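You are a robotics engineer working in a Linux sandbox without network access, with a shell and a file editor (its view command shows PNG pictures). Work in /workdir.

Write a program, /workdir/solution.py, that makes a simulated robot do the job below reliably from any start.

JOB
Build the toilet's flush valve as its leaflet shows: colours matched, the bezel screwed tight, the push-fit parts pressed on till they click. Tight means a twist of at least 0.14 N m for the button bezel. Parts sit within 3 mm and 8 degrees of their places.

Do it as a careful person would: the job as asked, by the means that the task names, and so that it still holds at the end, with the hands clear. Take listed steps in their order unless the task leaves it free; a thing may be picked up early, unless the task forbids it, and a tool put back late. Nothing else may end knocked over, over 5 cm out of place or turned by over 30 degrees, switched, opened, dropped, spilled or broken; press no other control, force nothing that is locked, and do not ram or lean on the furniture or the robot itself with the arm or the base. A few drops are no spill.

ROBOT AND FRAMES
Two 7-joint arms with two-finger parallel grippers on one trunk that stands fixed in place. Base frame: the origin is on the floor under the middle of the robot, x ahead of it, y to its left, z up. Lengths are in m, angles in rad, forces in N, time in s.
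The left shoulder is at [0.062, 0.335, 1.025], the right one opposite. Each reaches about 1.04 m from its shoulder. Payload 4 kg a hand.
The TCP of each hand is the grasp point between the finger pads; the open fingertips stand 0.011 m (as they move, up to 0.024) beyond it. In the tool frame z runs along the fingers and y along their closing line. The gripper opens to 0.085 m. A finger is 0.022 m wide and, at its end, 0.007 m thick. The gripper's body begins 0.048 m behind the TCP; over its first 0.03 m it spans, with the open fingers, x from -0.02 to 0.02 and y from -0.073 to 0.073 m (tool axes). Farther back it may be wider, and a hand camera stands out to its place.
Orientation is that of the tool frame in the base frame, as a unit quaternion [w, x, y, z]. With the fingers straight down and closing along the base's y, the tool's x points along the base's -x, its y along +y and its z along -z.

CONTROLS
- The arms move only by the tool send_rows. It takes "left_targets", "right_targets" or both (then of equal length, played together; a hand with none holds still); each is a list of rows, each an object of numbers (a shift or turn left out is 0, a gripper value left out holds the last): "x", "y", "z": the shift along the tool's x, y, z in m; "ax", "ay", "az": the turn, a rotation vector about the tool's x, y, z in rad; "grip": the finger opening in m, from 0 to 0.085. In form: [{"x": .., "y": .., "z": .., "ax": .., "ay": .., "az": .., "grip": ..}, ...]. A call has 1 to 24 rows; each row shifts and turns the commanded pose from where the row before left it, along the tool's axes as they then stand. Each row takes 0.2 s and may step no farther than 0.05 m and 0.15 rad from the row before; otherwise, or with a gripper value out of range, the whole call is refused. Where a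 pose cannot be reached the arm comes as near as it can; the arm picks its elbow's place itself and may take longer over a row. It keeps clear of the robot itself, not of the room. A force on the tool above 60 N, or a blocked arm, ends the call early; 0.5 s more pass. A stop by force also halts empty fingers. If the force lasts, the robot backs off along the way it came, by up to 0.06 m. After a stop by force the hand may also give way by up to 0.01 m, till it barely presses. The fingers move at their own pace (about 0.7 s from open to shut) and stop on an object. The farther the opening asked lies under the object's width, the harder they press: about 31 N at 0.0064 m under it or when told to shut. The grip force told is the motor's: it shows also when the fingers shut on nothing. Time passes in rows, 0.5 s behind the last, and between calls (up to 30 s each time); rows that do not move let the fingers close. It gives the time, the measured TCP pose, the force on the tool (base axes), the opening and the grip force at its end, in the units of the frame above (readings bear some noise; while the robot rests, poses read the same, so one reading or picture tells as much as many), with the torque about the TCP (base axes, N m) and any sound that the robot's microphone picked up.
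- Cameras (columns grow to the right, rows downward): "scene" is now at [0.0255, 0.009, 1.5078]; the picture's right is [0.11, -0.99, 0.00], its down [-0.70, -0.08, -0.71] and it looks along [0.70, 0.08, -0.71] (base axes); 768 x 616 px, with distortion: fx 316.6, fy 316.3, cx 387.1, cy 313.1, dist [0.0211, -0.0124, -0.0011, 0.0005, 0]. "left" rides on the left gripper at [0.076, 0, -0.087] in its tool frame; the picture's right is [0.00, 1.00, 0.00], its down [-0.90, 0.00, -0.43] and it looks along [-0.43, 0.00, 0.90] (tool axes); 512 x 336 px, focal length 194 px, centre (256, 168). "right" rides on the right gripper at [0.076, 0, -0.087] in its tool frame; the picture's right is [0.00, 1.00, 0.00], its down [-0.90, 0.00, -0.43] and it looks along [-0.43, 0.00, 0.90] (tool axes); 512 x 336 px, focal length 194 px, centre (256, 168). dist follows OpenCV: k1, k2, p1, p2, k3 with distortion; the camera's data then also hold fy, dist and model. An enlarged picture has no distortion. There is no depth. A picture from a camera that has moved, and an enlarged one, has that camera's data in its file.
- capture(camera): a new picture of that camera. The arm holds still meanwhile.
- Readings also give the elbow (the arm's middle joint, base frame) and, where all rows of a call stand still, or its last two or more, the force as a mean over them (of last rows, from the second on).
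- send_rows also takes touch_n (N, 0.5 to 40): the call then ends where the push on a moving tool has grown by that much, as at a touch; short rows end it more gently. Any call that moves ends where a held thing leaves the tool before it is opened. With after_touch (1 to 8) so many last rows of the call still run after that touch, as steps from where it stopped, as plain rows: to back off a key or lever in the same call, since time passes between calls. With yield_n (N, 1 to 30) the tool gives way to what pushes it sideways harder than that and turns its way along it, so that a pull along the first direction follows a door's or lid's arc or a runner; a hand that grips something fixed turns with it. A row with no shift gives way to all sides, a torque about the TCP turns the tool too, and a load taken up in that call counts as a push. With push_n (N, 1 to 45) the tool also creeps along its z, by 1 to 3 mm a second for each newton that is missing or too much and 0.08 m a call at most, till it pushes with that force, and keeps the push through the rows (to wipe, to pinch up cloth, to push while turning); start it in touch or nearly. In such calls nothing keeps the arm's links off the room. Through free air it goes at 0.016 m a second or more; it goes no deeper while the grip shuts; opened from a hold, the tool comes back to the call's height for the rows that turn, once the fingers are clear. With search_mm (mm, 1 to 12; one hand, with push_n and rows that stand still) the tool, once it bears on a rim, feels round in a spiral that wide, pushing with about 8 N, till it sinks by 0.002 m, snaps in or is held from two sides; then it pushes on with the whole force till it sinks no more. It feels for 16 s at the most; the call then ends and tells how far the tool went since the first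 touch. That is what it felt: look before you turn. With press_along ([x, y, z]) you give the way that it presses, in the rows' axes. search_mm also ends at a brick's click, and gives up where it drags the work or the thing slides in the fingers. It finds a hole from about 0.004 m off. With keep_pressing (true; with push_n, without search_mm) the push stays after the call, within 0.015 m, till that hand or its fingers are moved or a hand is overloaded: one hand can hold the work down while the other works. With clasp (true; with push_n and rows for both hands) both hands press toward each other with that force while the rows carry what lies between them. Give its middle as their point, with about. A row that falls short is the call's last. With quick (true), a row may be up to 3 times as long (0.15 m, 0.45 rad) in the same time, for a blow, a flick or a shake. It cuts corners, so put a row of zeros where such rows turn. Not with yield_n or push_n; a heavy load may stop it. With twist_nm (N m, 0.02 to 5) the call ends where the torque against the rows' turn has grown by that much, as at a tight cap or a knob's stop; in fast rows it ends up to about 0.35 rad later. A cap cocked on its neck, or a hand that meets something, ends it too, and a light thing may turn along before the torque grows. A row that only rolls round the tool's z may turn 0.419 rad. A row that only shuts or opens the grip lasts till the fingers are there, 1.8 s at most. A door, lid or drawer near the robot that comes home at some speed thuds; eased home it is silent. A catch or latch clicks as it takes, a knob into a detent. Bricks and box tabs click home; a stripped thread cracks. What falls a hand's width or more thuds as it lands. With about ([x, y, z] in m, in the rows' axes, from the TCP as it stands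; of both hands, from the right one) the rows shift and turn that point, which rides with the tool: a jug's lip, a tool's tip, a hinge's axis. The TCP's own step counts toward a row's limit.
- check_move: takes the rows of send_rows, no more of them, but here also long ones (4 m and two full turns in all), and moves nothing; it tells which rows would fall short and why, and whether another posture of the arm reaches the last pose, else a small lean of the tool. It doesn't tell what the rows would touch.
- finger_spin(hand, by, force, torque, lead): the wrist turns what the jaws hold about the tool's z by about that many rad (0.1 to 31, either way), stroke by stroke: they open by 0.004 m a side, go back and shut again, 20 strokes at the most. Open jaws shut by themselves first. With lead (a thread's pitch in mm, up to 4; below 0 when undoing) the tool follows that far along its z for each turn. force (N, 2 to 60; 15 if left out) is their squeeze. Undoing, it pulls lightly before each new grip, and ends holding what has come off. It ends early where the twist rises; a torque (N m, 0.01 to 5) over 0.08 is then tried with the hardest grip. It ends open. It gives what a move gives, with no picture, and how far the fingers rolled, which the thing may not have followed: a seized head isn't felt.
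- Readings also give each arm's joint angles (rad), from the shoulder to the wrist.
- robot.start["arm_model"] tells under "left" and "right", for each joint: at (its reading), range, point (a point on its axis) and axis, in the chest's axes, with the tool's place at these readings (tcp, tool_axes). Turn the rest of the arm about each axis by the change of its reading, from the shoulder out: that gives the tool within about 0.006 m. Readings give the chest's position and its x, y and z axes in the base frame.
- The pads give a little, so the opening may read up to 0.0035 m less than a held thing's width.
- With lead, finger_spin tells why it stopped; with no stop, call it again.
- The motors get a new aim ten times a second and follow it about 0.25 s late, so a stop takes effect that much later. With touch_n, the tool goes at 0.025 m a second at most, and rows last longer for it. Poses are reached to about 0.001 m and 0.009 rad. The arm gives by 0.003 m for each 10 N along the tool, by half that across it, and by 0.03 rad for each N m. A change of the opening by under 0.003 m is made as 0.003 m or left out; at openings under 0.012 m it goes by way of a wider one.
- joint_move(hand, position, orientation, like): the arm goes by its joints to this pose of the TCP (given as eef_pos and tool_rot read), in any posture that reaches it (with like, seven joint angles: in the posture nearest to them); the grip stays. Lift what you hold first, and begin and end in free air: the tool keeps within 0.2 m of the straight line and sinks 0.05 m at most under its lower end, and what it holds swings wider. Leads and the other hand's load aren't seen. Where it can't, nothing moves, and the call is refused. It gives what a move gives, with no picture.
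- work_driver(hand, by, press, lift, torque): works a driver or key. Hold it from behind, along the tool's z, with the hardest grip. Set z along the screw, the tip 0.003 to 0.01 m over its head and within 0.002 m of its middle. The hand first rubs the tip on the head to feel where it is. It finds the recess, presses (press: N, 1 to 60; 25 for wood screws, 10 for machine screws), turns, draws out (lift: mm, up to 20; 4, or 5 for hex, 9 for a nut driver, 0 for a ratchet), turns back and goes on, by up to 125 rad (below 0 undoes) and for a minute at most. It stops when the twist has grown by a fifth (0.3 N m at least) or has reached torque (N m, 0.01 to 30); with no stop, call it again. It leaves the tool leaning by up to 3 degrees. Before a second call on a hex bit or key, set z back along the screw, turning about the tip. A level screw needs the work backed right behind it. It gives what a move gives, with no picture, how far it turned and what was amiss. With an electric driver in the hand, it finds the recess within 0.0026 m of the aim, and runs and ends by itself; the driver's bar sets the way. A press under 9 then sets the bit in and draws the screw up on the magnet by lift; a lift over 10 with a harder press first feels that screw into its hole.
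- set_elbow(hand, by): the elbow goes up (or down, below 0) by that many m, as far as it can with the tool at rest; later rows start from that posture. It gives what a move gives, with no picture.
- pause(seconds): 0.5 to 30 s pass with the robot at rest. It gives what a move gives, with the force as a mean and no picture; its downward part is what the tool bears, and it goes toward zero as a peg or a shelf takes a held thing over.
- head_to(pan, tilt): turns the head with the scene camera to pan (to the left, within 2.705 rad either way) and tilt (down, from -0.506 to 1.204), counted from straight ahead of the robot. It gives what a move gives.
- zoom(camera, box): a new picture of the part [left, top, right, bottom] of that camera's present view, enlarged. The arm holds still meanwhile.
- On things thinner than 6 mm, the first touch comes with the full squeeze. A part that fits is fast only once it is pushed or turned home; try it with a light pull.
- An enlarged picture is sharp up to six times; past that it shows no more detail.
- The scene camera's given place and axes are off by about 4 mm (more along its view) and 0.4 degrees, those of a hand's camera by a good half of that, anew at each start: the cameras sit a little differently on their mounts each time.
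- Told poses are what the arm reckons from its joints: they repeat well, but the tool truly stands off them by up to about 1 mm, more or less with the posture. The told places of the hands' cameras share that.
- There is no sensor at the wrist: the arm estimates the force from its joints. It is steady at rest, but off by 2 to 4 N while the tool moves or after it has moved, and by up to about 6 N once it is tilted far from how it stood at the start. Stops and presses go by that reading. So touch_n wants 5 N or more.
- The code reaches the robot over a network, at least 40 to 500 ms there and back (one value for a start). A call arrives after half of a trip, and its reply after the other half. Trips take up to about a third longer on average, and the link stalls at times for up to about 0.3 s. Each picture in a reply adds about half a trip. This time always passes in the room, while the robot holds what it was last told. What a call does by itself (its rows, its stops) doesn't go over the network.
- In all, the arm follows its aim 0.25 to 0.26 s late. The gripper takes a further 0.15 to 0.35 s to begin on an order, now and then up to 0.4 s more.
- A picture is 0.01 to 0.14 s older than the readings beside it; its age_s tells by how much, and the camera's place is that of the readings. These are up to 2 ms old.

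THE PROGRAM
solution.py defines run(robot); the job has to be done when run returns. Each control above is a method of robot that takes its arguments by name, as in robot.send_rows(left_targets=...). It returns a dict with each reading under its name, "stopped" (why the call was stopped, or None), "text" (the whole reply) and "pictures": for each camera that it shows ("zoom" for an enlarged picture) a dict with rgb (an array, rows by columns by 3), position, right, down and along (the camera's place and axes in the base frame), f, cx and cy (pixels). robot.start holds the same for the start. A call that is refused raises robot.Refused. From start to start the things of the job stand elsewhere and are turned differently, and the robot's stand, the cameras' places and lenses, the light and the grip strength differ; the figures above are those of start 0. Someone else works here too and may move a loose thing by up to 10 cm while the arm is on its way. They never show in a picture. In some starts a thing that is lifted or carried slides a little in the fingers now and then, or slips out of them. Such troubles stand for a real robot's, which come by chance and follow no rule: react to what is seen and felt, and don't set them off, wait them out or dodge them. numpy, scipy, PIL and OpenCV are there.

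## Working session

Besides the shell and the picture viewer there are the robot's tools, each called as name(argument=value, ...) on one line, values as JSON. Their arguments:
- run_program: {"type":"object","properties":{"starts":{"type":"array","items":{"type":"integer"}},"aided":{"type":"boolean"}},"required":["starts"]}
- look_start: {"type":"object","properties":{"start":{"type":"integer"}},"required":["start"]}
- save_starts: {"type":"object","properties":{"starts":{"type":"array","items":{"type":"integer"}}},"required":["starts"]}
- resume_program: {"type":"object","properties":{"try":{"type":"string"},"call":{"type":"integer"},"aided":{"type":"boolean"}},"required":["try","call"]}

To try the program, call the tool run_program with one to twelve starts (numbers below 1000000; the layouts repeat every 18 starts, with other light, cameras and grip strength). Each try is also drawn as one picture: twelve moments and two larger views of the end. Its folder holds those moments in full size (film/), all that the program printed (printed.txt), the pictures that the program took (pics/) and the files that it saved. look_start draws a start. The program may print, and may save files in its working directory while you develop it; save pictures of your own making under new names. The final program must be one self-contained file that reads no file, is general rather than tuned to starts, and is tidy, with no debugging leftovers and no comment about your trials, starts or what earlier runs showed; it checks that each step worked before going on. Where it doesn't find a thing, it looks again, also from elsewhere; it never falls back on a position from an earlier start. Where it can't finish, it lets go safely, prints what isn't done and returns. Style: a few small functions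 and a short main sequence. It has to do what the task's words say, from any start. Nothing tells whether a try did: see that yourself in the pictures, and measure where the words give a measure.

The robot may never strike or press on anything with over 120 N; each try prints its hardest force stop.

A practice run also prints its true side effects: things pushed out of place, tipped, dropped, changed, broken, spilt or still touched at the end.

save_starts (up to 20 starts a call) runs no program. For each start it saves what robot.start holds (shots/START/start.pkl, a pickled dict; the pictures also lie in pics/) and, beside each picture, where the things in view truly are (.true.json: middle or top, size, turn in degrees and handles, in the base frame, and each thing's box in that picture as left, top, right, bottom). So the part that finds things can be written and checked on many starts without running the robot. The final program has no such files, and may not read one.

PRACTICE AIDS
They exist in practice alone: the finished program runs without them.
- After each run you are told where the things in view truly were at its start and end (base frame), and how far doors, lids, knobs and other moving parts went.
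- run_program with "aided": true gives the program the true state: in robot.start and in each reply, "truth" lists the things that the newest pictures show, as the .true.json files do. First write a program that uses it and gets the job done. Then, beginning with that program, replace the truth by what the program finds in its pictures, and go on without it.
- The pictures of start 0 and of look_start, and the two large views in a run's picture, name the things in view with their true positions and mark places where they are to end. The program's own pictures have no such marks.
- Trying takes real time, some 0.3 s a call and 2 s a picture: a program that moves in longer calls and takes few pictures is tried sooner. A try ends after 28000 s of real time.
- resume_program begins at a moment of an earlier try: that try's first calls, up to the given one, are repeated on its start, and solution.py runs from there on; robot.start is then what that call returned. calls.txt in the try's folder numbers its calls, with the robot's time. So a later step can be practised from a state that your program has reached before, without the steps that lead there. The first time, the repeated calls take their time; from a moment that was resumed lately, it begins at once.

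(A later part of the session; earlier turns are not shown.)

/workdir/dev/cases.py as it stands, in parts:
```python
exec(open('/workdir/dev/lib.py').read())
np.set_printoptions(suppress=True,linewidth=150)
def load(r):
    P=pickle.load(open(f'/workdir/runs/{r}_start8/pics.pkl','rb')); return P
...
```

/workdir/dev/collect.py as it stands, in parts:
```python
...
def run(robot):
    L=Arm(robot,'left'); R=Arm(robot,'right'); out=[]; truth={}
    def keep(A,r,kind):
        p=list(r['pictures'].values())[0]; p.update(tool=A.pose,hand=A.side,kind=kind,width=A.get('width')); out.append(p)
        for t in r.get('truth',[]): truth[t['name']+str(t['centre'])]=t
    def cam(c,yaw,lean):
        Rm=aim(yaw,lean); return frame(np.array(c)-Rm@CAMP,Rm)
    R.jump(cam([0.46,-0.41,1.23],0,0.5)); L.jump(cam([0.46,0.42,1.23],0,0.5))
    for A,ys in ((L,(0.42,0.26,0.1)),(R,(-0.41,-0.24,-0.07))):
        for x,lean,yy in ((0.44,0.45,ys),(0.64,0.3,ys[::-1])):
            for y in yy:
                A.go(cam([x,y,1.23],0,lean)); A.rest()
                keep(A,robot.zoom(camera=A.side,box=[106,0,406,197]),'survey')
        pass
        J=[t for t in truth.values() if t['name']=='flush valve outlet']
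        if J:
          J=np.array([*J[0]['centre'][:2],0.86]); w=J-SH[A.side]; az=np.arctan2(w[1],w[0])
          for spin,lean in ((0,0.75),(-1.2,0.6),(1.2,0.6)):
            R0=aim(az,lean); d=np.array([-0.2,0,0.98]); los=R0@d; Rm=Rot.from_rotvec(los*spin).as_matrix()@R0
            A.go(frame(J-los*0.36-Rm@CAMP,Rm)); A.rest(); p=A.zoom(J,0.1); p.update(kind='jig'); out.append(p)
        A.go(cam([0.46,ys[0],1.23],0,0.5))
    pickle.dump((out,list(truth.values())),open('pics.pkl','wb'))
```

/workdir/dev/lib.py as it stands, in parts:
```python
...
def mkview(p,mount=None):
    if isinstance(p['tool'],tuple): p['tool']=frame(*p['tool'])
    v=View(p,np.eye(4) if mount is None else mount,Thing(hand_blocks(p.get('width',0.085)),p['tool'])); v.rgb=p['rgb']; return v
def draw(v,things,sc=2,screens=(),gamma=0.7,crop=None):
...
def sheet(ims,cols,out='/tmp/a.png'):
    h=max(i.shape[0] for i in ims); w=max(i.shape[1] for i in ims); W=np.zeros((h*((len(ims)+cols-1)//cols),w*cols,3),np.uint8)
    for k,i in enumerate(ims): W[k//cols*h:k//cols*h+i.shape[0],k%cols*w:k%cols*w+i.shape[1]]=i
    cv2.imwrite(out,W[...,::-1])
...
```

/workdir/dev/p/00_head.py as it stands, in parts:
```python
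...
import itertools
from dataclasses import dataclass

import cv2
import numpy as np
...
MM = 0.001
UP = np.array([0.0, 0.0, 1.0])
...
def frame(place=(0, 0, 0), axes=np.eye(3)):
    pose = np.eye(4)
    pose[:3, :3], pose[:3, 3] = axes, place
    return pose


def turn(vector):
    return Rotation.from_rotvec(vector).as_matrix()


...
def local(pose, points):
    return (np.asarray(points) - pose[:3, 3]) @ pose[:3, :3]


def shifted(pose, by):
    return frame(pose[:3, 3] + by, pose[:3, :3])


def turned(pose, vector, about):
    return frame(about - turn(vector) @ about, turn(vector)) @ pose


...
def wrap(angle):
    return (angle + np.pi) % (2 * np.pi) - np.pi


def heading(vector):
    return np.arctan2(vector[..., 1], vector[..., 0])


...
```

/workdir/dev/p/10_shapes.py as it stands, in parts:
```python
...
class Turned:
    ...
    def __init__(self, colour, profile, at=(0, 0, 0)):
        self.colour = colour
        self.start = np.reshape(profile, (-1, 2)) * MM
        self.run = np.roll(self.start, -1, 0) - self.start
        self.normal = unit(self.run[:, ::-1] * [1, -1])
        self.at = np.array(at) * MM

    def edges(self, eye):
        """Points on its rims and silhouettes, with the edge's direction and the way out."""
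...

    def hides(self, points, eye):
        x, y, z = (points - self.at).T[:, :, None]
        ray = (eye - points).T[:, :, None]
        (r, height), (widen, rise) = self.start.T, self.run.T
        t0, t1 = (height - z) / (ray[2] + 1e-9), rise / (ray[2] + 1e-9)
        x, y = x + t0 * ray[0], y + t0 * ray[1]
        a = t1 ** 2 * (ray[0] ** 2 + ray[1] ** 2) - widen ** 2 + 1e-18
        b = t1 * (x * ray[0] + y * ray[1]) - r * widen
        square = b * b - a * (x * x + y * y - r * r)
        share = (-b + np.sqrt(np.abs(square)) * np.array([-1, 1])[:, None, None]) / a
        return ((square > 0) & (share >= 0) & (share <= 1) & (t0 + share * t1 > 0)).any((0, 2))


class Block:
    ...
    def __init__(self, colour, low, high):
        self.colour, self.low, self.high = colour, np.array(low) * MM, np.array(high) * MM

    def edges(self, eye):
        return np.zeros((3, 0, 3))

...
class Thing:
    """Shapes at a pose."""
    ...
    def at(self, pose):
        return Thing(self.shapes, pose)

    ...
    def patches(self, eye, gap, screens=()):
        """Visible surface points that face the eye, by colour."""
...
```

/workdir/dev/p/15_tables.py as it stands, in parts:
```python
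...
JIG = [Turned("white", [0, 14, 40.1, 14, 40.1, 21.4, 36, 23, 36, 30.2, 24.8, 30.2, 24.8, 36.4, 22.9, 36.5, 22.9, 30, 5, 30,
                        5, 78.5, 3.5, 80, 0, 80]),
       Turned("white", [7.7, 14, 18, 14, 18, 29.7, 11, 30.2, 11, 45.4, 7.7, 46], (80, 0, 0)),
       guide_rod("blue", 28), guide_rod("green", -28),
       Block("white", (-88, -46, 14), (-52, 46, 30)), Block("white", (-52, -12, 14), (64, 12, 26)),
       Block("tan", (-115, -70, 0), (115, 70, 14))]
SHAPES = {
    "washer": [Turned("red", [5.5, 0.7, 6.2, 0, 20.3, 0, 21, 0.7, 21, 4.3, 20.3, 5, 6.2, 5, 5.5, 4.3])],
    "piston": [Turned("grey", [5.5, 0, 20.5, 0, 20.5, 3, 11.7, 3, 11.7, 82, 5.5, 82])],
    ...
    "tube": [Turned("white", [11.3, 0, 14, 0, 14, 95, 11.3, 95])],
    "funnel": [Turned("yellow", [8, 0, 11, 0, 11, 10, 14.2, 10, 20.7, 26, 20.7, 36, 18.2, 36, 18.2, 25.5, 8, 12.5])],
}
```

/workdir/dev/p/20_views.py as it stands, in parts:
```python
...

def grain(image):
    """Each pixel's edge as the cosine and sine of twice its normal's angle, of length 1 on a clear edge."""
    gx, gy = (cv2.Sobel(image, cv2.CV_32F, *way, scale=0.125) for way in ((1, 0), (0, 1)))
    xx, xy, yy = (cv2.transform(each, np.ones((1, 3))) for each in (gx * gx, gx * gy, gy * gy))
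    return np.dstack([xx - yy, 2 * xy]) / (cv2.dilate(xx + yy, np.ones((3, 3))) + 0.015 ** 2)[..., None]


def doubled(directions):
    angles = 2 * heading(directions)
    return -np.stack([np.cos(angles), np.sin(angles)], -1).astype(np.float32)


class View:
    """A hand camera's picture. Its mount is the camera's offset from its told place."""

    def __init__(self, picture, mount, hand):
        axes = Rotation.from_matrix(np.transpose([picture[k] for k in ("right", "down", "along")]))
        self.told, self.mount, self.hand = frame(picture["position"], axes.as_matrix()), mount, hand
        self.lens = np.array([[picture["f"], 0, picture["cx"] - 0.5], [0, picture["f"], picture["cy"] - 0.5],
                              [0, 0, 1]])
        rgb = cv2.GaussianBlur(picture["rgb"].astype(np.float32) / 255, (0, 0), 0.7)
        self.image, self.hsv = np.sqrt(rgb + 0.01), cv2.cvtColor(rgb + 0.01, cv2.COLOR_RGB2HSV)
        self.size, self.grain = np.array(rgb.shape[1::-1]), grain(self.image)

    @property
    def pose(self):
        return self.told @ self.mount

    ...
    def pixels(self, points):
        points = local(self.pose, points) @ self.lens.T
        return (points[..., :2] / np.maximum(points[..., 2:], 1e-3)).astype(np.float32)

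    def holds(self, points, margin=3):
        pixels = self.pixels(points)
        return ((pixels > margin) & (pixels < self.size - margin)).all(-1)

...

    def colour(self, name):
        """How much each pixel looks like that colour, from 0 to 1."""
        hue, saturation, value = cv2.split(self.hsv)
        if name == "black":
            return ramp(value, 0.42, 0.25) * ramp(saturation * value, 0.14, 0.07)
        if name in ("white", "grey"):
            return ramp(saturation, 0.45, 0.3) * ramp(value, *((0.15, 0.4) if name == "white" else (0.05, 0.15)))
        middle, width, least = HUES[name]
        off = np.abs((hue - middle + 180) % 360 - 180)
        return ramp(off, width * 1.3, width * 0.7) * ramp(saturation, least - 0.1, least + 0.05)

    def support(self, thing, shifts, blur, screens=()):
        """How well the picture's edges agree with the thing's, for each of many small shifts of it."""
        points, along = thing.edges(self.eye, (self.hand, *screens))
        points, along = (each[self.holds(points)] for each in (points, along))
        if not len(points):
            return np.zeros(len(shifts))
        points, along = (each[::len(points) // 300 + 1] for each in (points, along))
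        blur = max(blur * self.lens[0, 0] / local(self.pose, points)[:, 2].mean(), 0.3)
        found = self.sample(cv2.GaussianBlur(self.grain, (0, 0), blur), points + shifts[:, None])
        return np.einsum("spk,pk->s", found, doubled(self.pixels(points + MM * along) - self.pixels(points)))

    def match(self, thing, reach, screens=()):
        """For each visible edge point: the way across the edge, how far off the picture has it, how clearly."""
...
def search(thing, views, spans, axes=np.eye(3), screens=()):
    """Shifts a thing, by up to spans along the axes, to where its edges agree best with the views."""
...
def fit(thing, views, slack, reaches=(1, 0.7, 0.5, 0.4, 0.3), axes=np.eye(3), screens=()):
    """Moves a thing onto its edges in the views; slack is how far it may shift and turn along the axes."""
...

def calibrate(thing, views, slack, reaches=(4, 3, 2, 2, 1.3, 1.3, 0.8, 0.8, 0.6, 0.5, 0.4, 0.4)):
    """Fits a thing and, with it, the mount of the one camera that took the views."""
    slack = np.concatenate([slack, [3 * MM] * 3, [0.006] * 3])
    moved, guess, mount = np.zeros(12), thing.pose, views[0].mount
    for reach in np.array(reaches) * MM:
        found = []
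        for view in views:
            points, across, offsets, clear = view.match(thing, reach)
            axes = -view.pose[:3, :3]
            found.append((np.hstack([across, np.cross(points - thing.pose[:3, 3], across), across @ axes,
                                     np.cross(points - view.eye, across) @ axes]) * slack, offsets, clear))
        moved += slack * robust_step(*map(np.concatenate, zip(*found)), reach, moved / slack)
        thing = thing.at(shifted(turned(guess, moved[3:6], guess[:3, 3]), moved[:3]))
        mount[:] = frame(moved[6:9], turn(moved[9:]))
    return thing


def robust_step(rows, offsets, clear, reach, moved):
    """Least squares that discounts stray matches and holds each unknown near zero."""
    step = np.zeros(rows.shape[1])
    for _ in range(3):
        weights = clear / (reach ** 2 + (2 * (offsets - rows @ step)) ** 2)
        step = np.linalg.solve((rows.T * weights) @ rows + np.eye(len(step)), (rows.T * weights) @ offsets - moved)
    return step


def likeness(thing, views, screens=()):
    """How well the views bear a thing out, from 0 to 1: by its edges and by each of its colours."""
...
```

View /tmp/a.png

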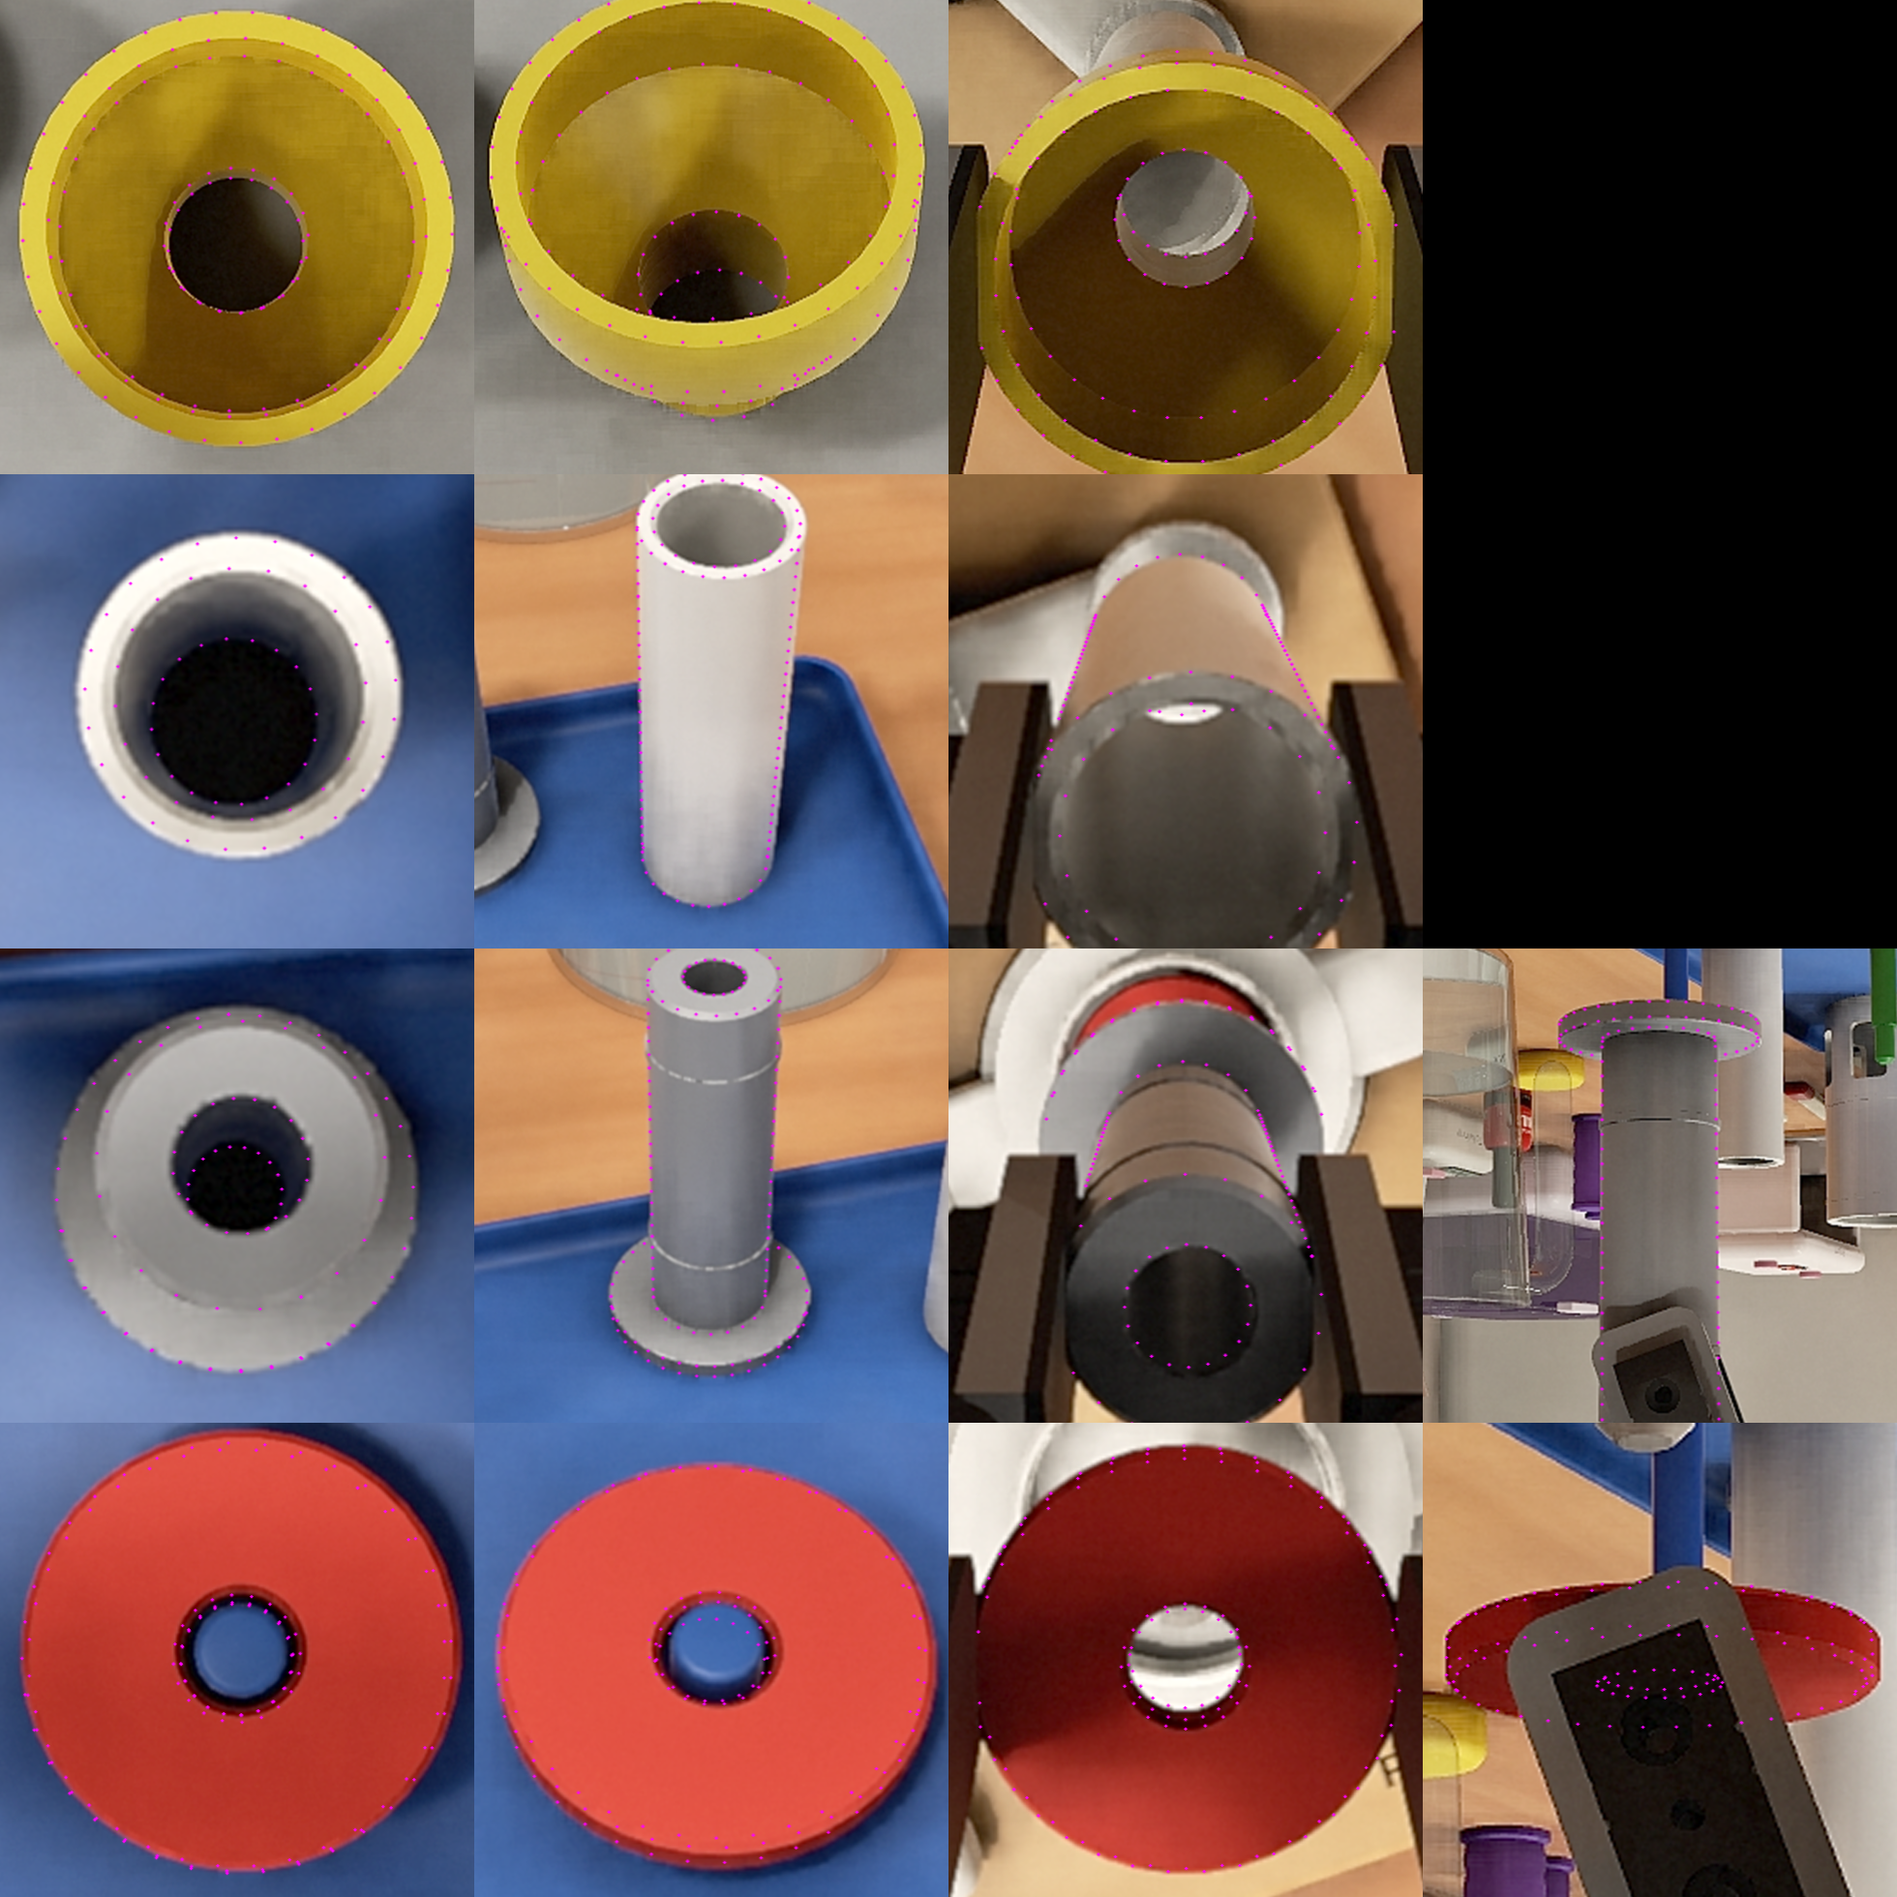

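```bash
cd /workdir; python3 - <<'E'
s=open('dev/p/15_tables.py').read()
s=s.replace("[8, 0, 11, 0, 11, 10, 14.2, 10, 20.7, 26, 20.7, 36, 18.2, 36, 18.2, 25.5, 8, 12.5]","[8, 0, 11, 0, 11, 10, 15, 10, 21, 25, 21, 36, 18.4, 36, 18.4, 25, 8, 13]")
s=s.replace("[5.5, 0.7, 6.2, 0, 20.3, 0, 21, 0.7, 21, 4.3, 20.3, 5, 6.2, 5, 5.5, 4.3]","[5.5, 1, 6.2, 0, 21, 0, 21, 4.5, 20.5, 5, 6.2, 5, 5.5, 4]")
open('dev/p/15_tables.py','w').write(s)
s=open('dev/p/20_views.py').read()
a=s.index('def grain'); b=s.index('class View')
s=s[:a]+'''def grain(slopes):
    """Each pixel's edge as a complex number: twice its normal's angle, of length 1 on a clear edge."""
    strength = cv2.dilate(np.sum(np.abs(slopes) ** 2, -1), np.ones((3, 3)))
    return (np.sum(slopes ** 2, -1) / (strength + 0.015 ** 2)).astype(np.complex64)[..., None].view(np.float32)


def grain_weights(directions):
    """Factors that make the grain of edges along these directions real and positive."""
    return -np.exp(-2j * heading(directions)).astype(np.complex64)


'''+s[b:]
s=s.replace('''        self.size, self.grain = np.array(rgb.shape[1::-1]), grain(self.image)
''','''        self.size = np.array(rgb.shape[1::-1])
''')
s=s.replace('''    def colour(self, name):''','''    def slopes(self):
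        return [cv2.Sobel(self.image, cv2.CV_32F, *way, scale=0.125) for way in ((1, 0), (0, 1))]

    @cached_property
    def grain(self):
        across, down = self.slopes()
        return grain(across + 1j * down)

    def level_grain(self):
        """The grain as it lies on a level plane, in the base's axes."""
        across, down = self.slopes()
        u, v = np.meshgrid(*((np.arange(n) - c) / self.lens[0, 0] for n, c in zip(self.size, self.lens[:2, 2])))
        right, below, ahead = self.pose[0, :3] + 1j * self.pose[1, :3]
        return grain(across * (right - u * ahead)[..., None] + down * (below - v * ahead)[..., None])

    def colour(self, name):''')
s=s.replace('''        return np.einsum("spk,pk->s", found, doubled(self.pixels(points + MM * along) - self.pixels(points)))''','''        weights = grain_weights(self.pixels(points + MM * along) - self.pixels(points))
        return (found.view(np.complex64)[..., 0] @ weights).real''')
open('dev/p/20_views.py','w').write(s)
s=open('dev/p/00_head.py').read()
s=s.replace("from dataclasses import dataclass\n","from dataclasses import dataclass\nfrom functools import cached_property\n")
open('dev/p/00_head.py','w').write(s)
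E
cat > dev/p/25_survey.py <<'E'


# -------------------------------------------------------------------------------------- survey

class Survey:
    """Views laid over each other on level planes, where an edge adds up only at its true height."""
    CELL, RISE = 1.5 * MM, 3 * MM

    def __init__(self, views, low, high):
        self.views, self.low = views, np.array(low)
        self.shape = tuple(((high - self.low) / self.CELL).astype(int))
        self.layer, self.plane = cache(self.layer), cache(self.plane)

    def layer(self, name):
        if name == "edges":
            return [cv2.GaussianBlur(view.level_grain(), (0, 0), 0.8) * 1.5 for view in self.views]
        return [view.colour(name) if name else np.ones_like(view.hsv[..., 0]) for view in self.views]

    def overlay(self, name, height):
        """The sum of a layer over the views, on the plane at that height."""
        grid = np.array([[0, self.CELL, self.low[0]], [self.CELL, 0, self.low[1]], [0, 0, height], [0, 0, 1]])
        total = sum(cv2.warpPerspective(image, view.lens @ np.linalg.inv(view.pose)[:3] @ grid, self.shape[::-1],
                                        flags=cv2.INTER_LINEAR | cv2.WARP_INVERSE_MAP)
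                    for view, image in zip(self.views, self.layer(name)))
        return (total.view(np.complex64) if name == "edges" else total).ravel()

    def plane(self, name, level):
        if name is None:
            return self.overlay(None, level * self.RISE) + 1
        return self.overlay(name, level * self.RISE) / self.plane(None, level)

    def gather(self, name, points, weights, cells):
        """The mean of a layer at these points, for the points moved to each of the cells."""
        pick = slice(None, None, len(points) // (60 if name == "edges" else 12) + 1)
        steps = np.rint(points[pick] / [self.CELL, self.CELL, self.RISE]).astype(int)
        return sum(weight * self.plane(name, level).take(cells + i * self.shape[1] + j, mode="wrap")
                   for (i, j, level), weight in zip(steps, weights[pick])).real / len(steps)

    def places(self, cells):
        i, j = np.divmod(cells, self.shape[1])
        return np.stack([self.low[0] + i * self.CELL, self.low[1] + j * self.CELL, 0 * i], -1)

    def cells(self, taken):
        """The cells that none of these things covers."""
        free = np.ones(self.shape, np.uint8)
        for thing in taken:
            outline = cv2.convexHull(np.rint((thing.cloud()[:, 1::-1] - self.low[::-1]) / self.CELL).astype(int))
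            cv2.fillConvexPoly(free, outline, 0)
        return np.flatnonzero(free)

    def sightings(self, thing, cells):
        """The two likeliest places, with scores, for a thing that is posed over the base's origin."""
        eye, scores = 9 * UP, np.ones(len(cells), np.float32)
        for name, points in sorted(thing.patches(eye, 4 * MM).items(), key=lambda item: len(item[1])):
            share = self.gather(name, points, np.ones(len(points), np.float32), cells)
            cells, scores = cells[share > 0.2], (scores * np.minimum(share + 0.4, 1))[share > 0.2]
        points, along = thing.edges(eye)
        scores, places = scores * self.gather("edges", points, grain_weights(along), cells), self.places(cells)
        for _ in range(2 if len(cells) else 0):
            best = scores.argmax()
            yield scores[best], thing.at(shifted(thing.pose, places[best]))
            scores[np.linalg.norm(places - places[best], axis=1) < 12 * MM] = -1

    def best_views(self, thing, count=4):
        cloud = thing.cloud(8 * MM)
        views = [view for view in self.views if view.holds(cloud).mean() > 0.7]
        return sorted(views, key=lambda view: np.linalg.norm(view.eye - cloud.mean(0)))[:count]

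    def find(self, guesses, slack, taken=()):
        """The best sighting of any of the guesses, fitted to the views, and its likeness."""
        cells, tried, found = self.cells(taken), [], [(0, None)]
        sightings = [sighting for guess in guesses for sighting in self.sightings(guess, cells)]
        for _, thing in sorted(sightings, key=lambda sighting: -sighting[0]):
            views = self.best_views(thing)
            if len(tried) < 5 and len(views) > 1 and all(thing.apart(other) > 8 * MM for other in tried):
                tried.append(thing)
                thing = fit(search(thing, views, [4 * MM] * 3, screens=taken), views, slack, screens=taken)
                found.append((likeness(thing, views, taken), thing))
        return max(found, key=lambda each: each[0])
E
sed -i 's/from functools import cached_property/from functools import cache, cached_property/' dev/p/00_head.py
python3 - <<'E'
s=open('/workdir/dev/p/10_shapes.py').read()
s=s.replace('''    def hides(self, points, eye):
        points, eye = local(self.pose, points)''','''    def apart(self, other):
        """How far this thing's middle or ends lie from the other's."""
        return np.linalg.norm(self.cloud(20 * MM) - other.cloud(20 * MM), axis=1).max()

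    def hides(self, points, eye):
        points, eye = local(self.pose, points)''')
s=s.replace('''        self.at = np.array(at) * MM
''','''        self.at, self.skin = np.array(at) * MM, cache(self.skin)
''')
s=s.replace('''np.array(low) * MM, np.array(high) * MM
''','''np.array(low) * MM, np.array(high) * MM
        self.skin = cache(self.skin)
''')
open('/workdir/dev/p/10_shapes.py','w').write(s)
E
cat > /tmp/s.py <<'E'
exec(open('/workdir/dev/lib.py').read())
np.set_printoptions(suppress=True,linewidth=150)
for d in sys.argv[1:]:
    P,T=pickle.load(open(f'runs/{d}/pics.pkl','rb')); M={'left':np.eye(4),'right':np.eye(4)}
    V=[mkview(p,M[p['hand']]) for p in P if p['kind']=='survey']; t0=time.time()
    S=Survey(V,[0.35,-0.65],[0.9,0.68])
    l,jig=S.find([Thing(JIG,frame([0,0,.828],turn([0,0,y]))) for y in np.radians(np.arange(0,360,3))],np.array([.004,.004,.004,.002,.002,.05]))
    tj=[t for t in T if t['name']=='flush valve outlet'][0]
    print(d,'jig',round(l,2),((jig.pose[:3,3]-[*tj['centre'][:2],.828])*1e3).round(1),round(np.degrees(wrap(heading(jig.pose[:3,0])-np.radians(tj['yaw']))),1),round(time.time()-t0,1))
    for h in M:
        W=[mkview(p,M[h]) for p in P if p['hand']==h and p['kind'] in('jig','survey')]; W=[v for v in W if v.holds(jig.cloud()).mean()>.6]
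        j=calibrate(jig,W,np.array([.005,.005,.005,.002,.002,.05]))
        print('  ',h,len(W),((j.pose[:3,3]-[*tj['centre'][:2],.828])*1e3).round(1),round(np.degrees(wrap(heading(j.pose[:3,0])-np.radians(tj['yaw']))),1),(M[h][:3,3]*1e3).round(1),(Rotation.from_matrix(M[h][:3,:3]).as_rotvec()*1e3).round(1),round(likeness(j,W),2))
    pickle.dump((M,j.pose),open(f'runs/{d}/mount.pkl','wb'))
E
time python3 /tmp/s.py 020_start{0,5,15} 021_start{24,30,34,35}
```

```text
020_start0 jig 0.36 [ 0.1 -1.2  1.8] 1.0 7.6
   left 8 [-1.9  0.3 -1.9] 0.5 [-1.8 -1.5  4.5] [-5.  -1.7  1.3] 0.63
   right 5 [ 0.4 -0.4  1.7] 1.5 [ 2.  -2.1 -0.7] [-4.5 -1.1 -7.8] 0.07
020_start5 jig 0.17 [-3.4  0.9 -1.1] 0.3 7.1
   left 5 [-1.   0.3 -6.5] 0.2 [2.4 0.7 1. ] [ 1.8 -3.5 -9.2] 0.21
   right 7 [-0.1  1.7 -0.7] -0.3 [ 2.2 -1.  -0.7] [ 5.5 -6.9 -0.3] 0.65
020_start15 jig 0.58 [-4.2 -2.2 -2.6] 0.2 7.3
   left 7 [-1.8 -2.1 -2.4] -0.2 [ 0.9 -3.7 -1.3] [-4.  -3.8  3.4] 0.55
   right 5 [-1.1  0.5 -9.5] 0.1 [-0.2 -1.5  0.6] [-5.   1.9 -2.7] 0.47
021_start24 jig 0.75 [-0.1  2.   1.2] 0.1 6.7
   left 9 [-1.  -0.1 -0.3] 0.0 [0.8 1.  2.1] [1.2 3.3 0.9] 0.78
   right 5 [ 1.2  3.7 -2.9] -0.0 [-0.9 -0.9  2.5] [ 2.4  1.7 -2.4] 0.1
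021_start30 jig 0.47 [-0.7  0.5 -0.6] 2.7 5.9
   left 4 [ 1.1  0.6 -1.2] 0.5 [ 1.3  0.4 -1.9] [ 4.5 -5.4 -2.4] 0.75
   right 5 [-0.3  0.9 -0.6] 0.9 [ 2.5 -0.2 -0.7] [ 1.1 -3.2 -2.3] 0.57
021_start34 jig 0.25 [-2.6 -0.1  2. ] 0.2 7.1
   left 5 [ 0.2 -3.3 -4.2] 0.4 [-1.2 -0.7  4. ] [ 0.1  9.  -4. ] 0.12
   right 7 [-1.   0.  -0.5] 0.2 [-0.3  0.6  4.8] [ 6.1 -0.1  2.4] 0.81
021_start35 jig 0.13 [-4.3 -2.7  0.1] 2.8 7.0
   left 7 [-3.8 -2.4 -2. ] 2.2 [0.4 0.5 1.5] [ 1.4  1.6 -2.6] 0.14
   right 5 [-1.9 -1.6 -3.1] 1.7 [-1.1 -0.1  1.8] [ 0.1  1.7 -2.8] 0.41
real	0m58.657s
user	1m14.646s
sys	0m5.982s
```

```bash
cd /workdir; python3 - <<'E'
s=open('dev/p/20_views.py').read()
a=s.index('def calibrate'); b=s.index('def robust_step')
s=s[:a]+'''def calibrate(thing, views, slack):
    """Fits a thing and, with it, the mount of the one camera that took the views."""
    slack = np.concatenate([slack, [3 * MM] * 3, [0.006] * 3])
    moved, guess, mount = np.zeros(12), thing.pose, views[0].mount
    for span, reach in np.array([(12, 4), (10, 3), (6, 2), (3, 1.3), (0, 1), (0, 0.7), (0, 0.5), (0, 0.4)]) * MM:
        found = []
        for view in views:
            axes = view.pose[:3, :3]
            seen = search(thing, [view], [span, span, 0], axes)
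            points, across, offsets, clear = view.match(seen, reach)
            rows = np.hstack([across, np.cross(points - thing.pose[:3, 3], across),
                              -across @ axes, -np.cross(points - view.eye, across) @ axes])
            found.append((rows * slack, offsets + across @ (seen.pose - thing.pose)[:3, 3], clear))
        moved += slack * robust_step(*map(np.concatenate, zip(*found)), reach, moved / slack)
        thing = thing.at(shifted(turned(guess, moved[3:6], guess[:3, 3]), moved[:3]))
        mount[:] = frame(moved[6:9], turn(moved[9:]))
    return thing


'''+s[b:]
open('dev/p/20_views.py','w').write(s)
E
sed -i 's/round(likeness(j,W),2))/[int(100*likeness(j,[w])) for w in W])/' /tmp/s.py; time python3 /tmp/s.py 020_start{0,5,15} 021_start{24,30,34,35}
```

```text
020_start0 jig 0.36 [ 0.1 -1.2  1.8] 1.0 6.8
   left 8 [-1.9  0.3 -2. ] 0.5 [-1.9 -1.5  4.6] [-5.1 -1.4  1.3] [42, 60, 53, 11, 27, 66, 65, 67]
   right 5 [-0.9 -0.9 -0.1] 0.5 [ 3.2 -0.8  5.7] [-2.   1.6 -0.4] [49, 40, 66, 69, 70]
020_start5 jig 0.17 [-3.4  0.9 -1.1] 0.3 6.7
   left 5 [ 0.1 -0.5 -0.5] -0.3 [ 3.1  0.7 -4.9] [ 1.2  1.9 -1. ] [68, 75, 78, 71, 78]
   right 7 [-0.1  1.7 -0.6] -0.3 [ 2.  -1.  -0.9] [ 5.4 -6.4 -0.2] [51, 64, 25, 57, 65, 66, 67]
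020_start15 jig 0.58 [-4.2 -2.2 -2.6] 0.2 7.2
   left 7 [ 0.1  1.  -0.1] -0.3 [-2.6 -3.8 -2.9] [ 0.3 -3.7  4.7] [60, 67, 71, 74, 75, 75, 71]
   right 5 [-0.   1.3 -1.3] -0.4 [-0.1 -0.2 -2.3] [-3.3  0.6  0.4] [75, 75, 77, 78, 77]
021_start24 jig 0.75 [-0.1  2.   1.2] 0.1 6.6
   left 9 [-1.  -0.1 -0.3] 0.0 [0.8 1.  2.1] [1.2 3.3 1. ] [79, 79, 76, 39, 70, 77, 77, 78, 80]
   right 5 [-0.6 -0.1 -0.1] 0.0 [-1.6 -3.1 -0.6] [ 3.4  3.1 -5.5] [65, 68, 77, 77, 77]
021_start30 jig 0.47 [-0.7  0.5 -0.6] 2.7 5.9
   left 4 [ 1.   0.6 -1.2] 0.5 [ 1.3  0.4 -1.9] [ 4.3 -5.2 -2.4] [73, 74, 75, 74]
   right 5 [ 0.   1.6 -0.6] 0.5 [ 0.2 -0.3  0.2] [2.9 3.5 1.1] [27, 67, 62, 73, 70]
021_start34 jig 0.25 [-2.6 -0.1  2. ] 0.2 7.2
   left 5 [-0.3  0.  -2.4] 0.3 [1.  1.2 1. ] [-3.8  4.8 -3.5] [64, 60, 73, 74, 72]
   right 7 [-1.   0.  -0.5] 0.2 [-0.3  0.6  4.8] [ 6.1 -0.1  2.4] [80, 78, 59, 80, 81, 80, 81]
021_start35 jig 0.13 [-4.3 -2.7  0.1] 2.8 7.1
   left 7 [-0.8 -0.3 -0.2] 2.5 [ 1.3  0.1 -3.7] [4.4 4.  1.1] [10, 6, 3, 8, 15, 11, 13]
   right 5 [-0.7 -1.8 -0.7] 1.2 [ 1.3  1.  -0.6] [-1.6 -6.  -3.5] [59, 13, 25, 39, 37]
real	1m0.689s
user	1m26.661s
sys	0m5.666s
```

```bash
cd /workdir; cat > /tmp/v.py <<'E'
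exec(open('/workdir/dev/lib.py').read())
d=sys.argv[1]; P,T=pickle.load(open(f'runs/{d}/pics.pkl','rb')); M,J=pickle.load(open(f'runs/{d}/mount.pkl','rb'))
print([(p['hand'][0],p['kind'],round(p['f'])) for p in P])
sheet([draw(mkview(p,M[p['hand']]),[Thing(JIG,J)],1.25) for p in P if p['kind']=='jig'],3)
E
python3 /tmp/v.py 021_start35
```

```text
[('l', 'survey', 330), ('l', 'survey', 330), ('l', 'survey', 330), ('l', 'survey', 330), ('l', 'survey', 330), ('l', 'survey', 330), ('l', 'jig', 589), ('l', 'jig', 588), ('l', 'jig', 586), ('r', 'survey', 330), ('r', 'survey', 330), ('r', 'survey', 330), ('r', 'survey', 330), ('r', 'survey', 330), ('r', 'survey', 330), ('r', 'jig', 586), ('r', 'jig', 587), ('r', 'jig', 587)]
```

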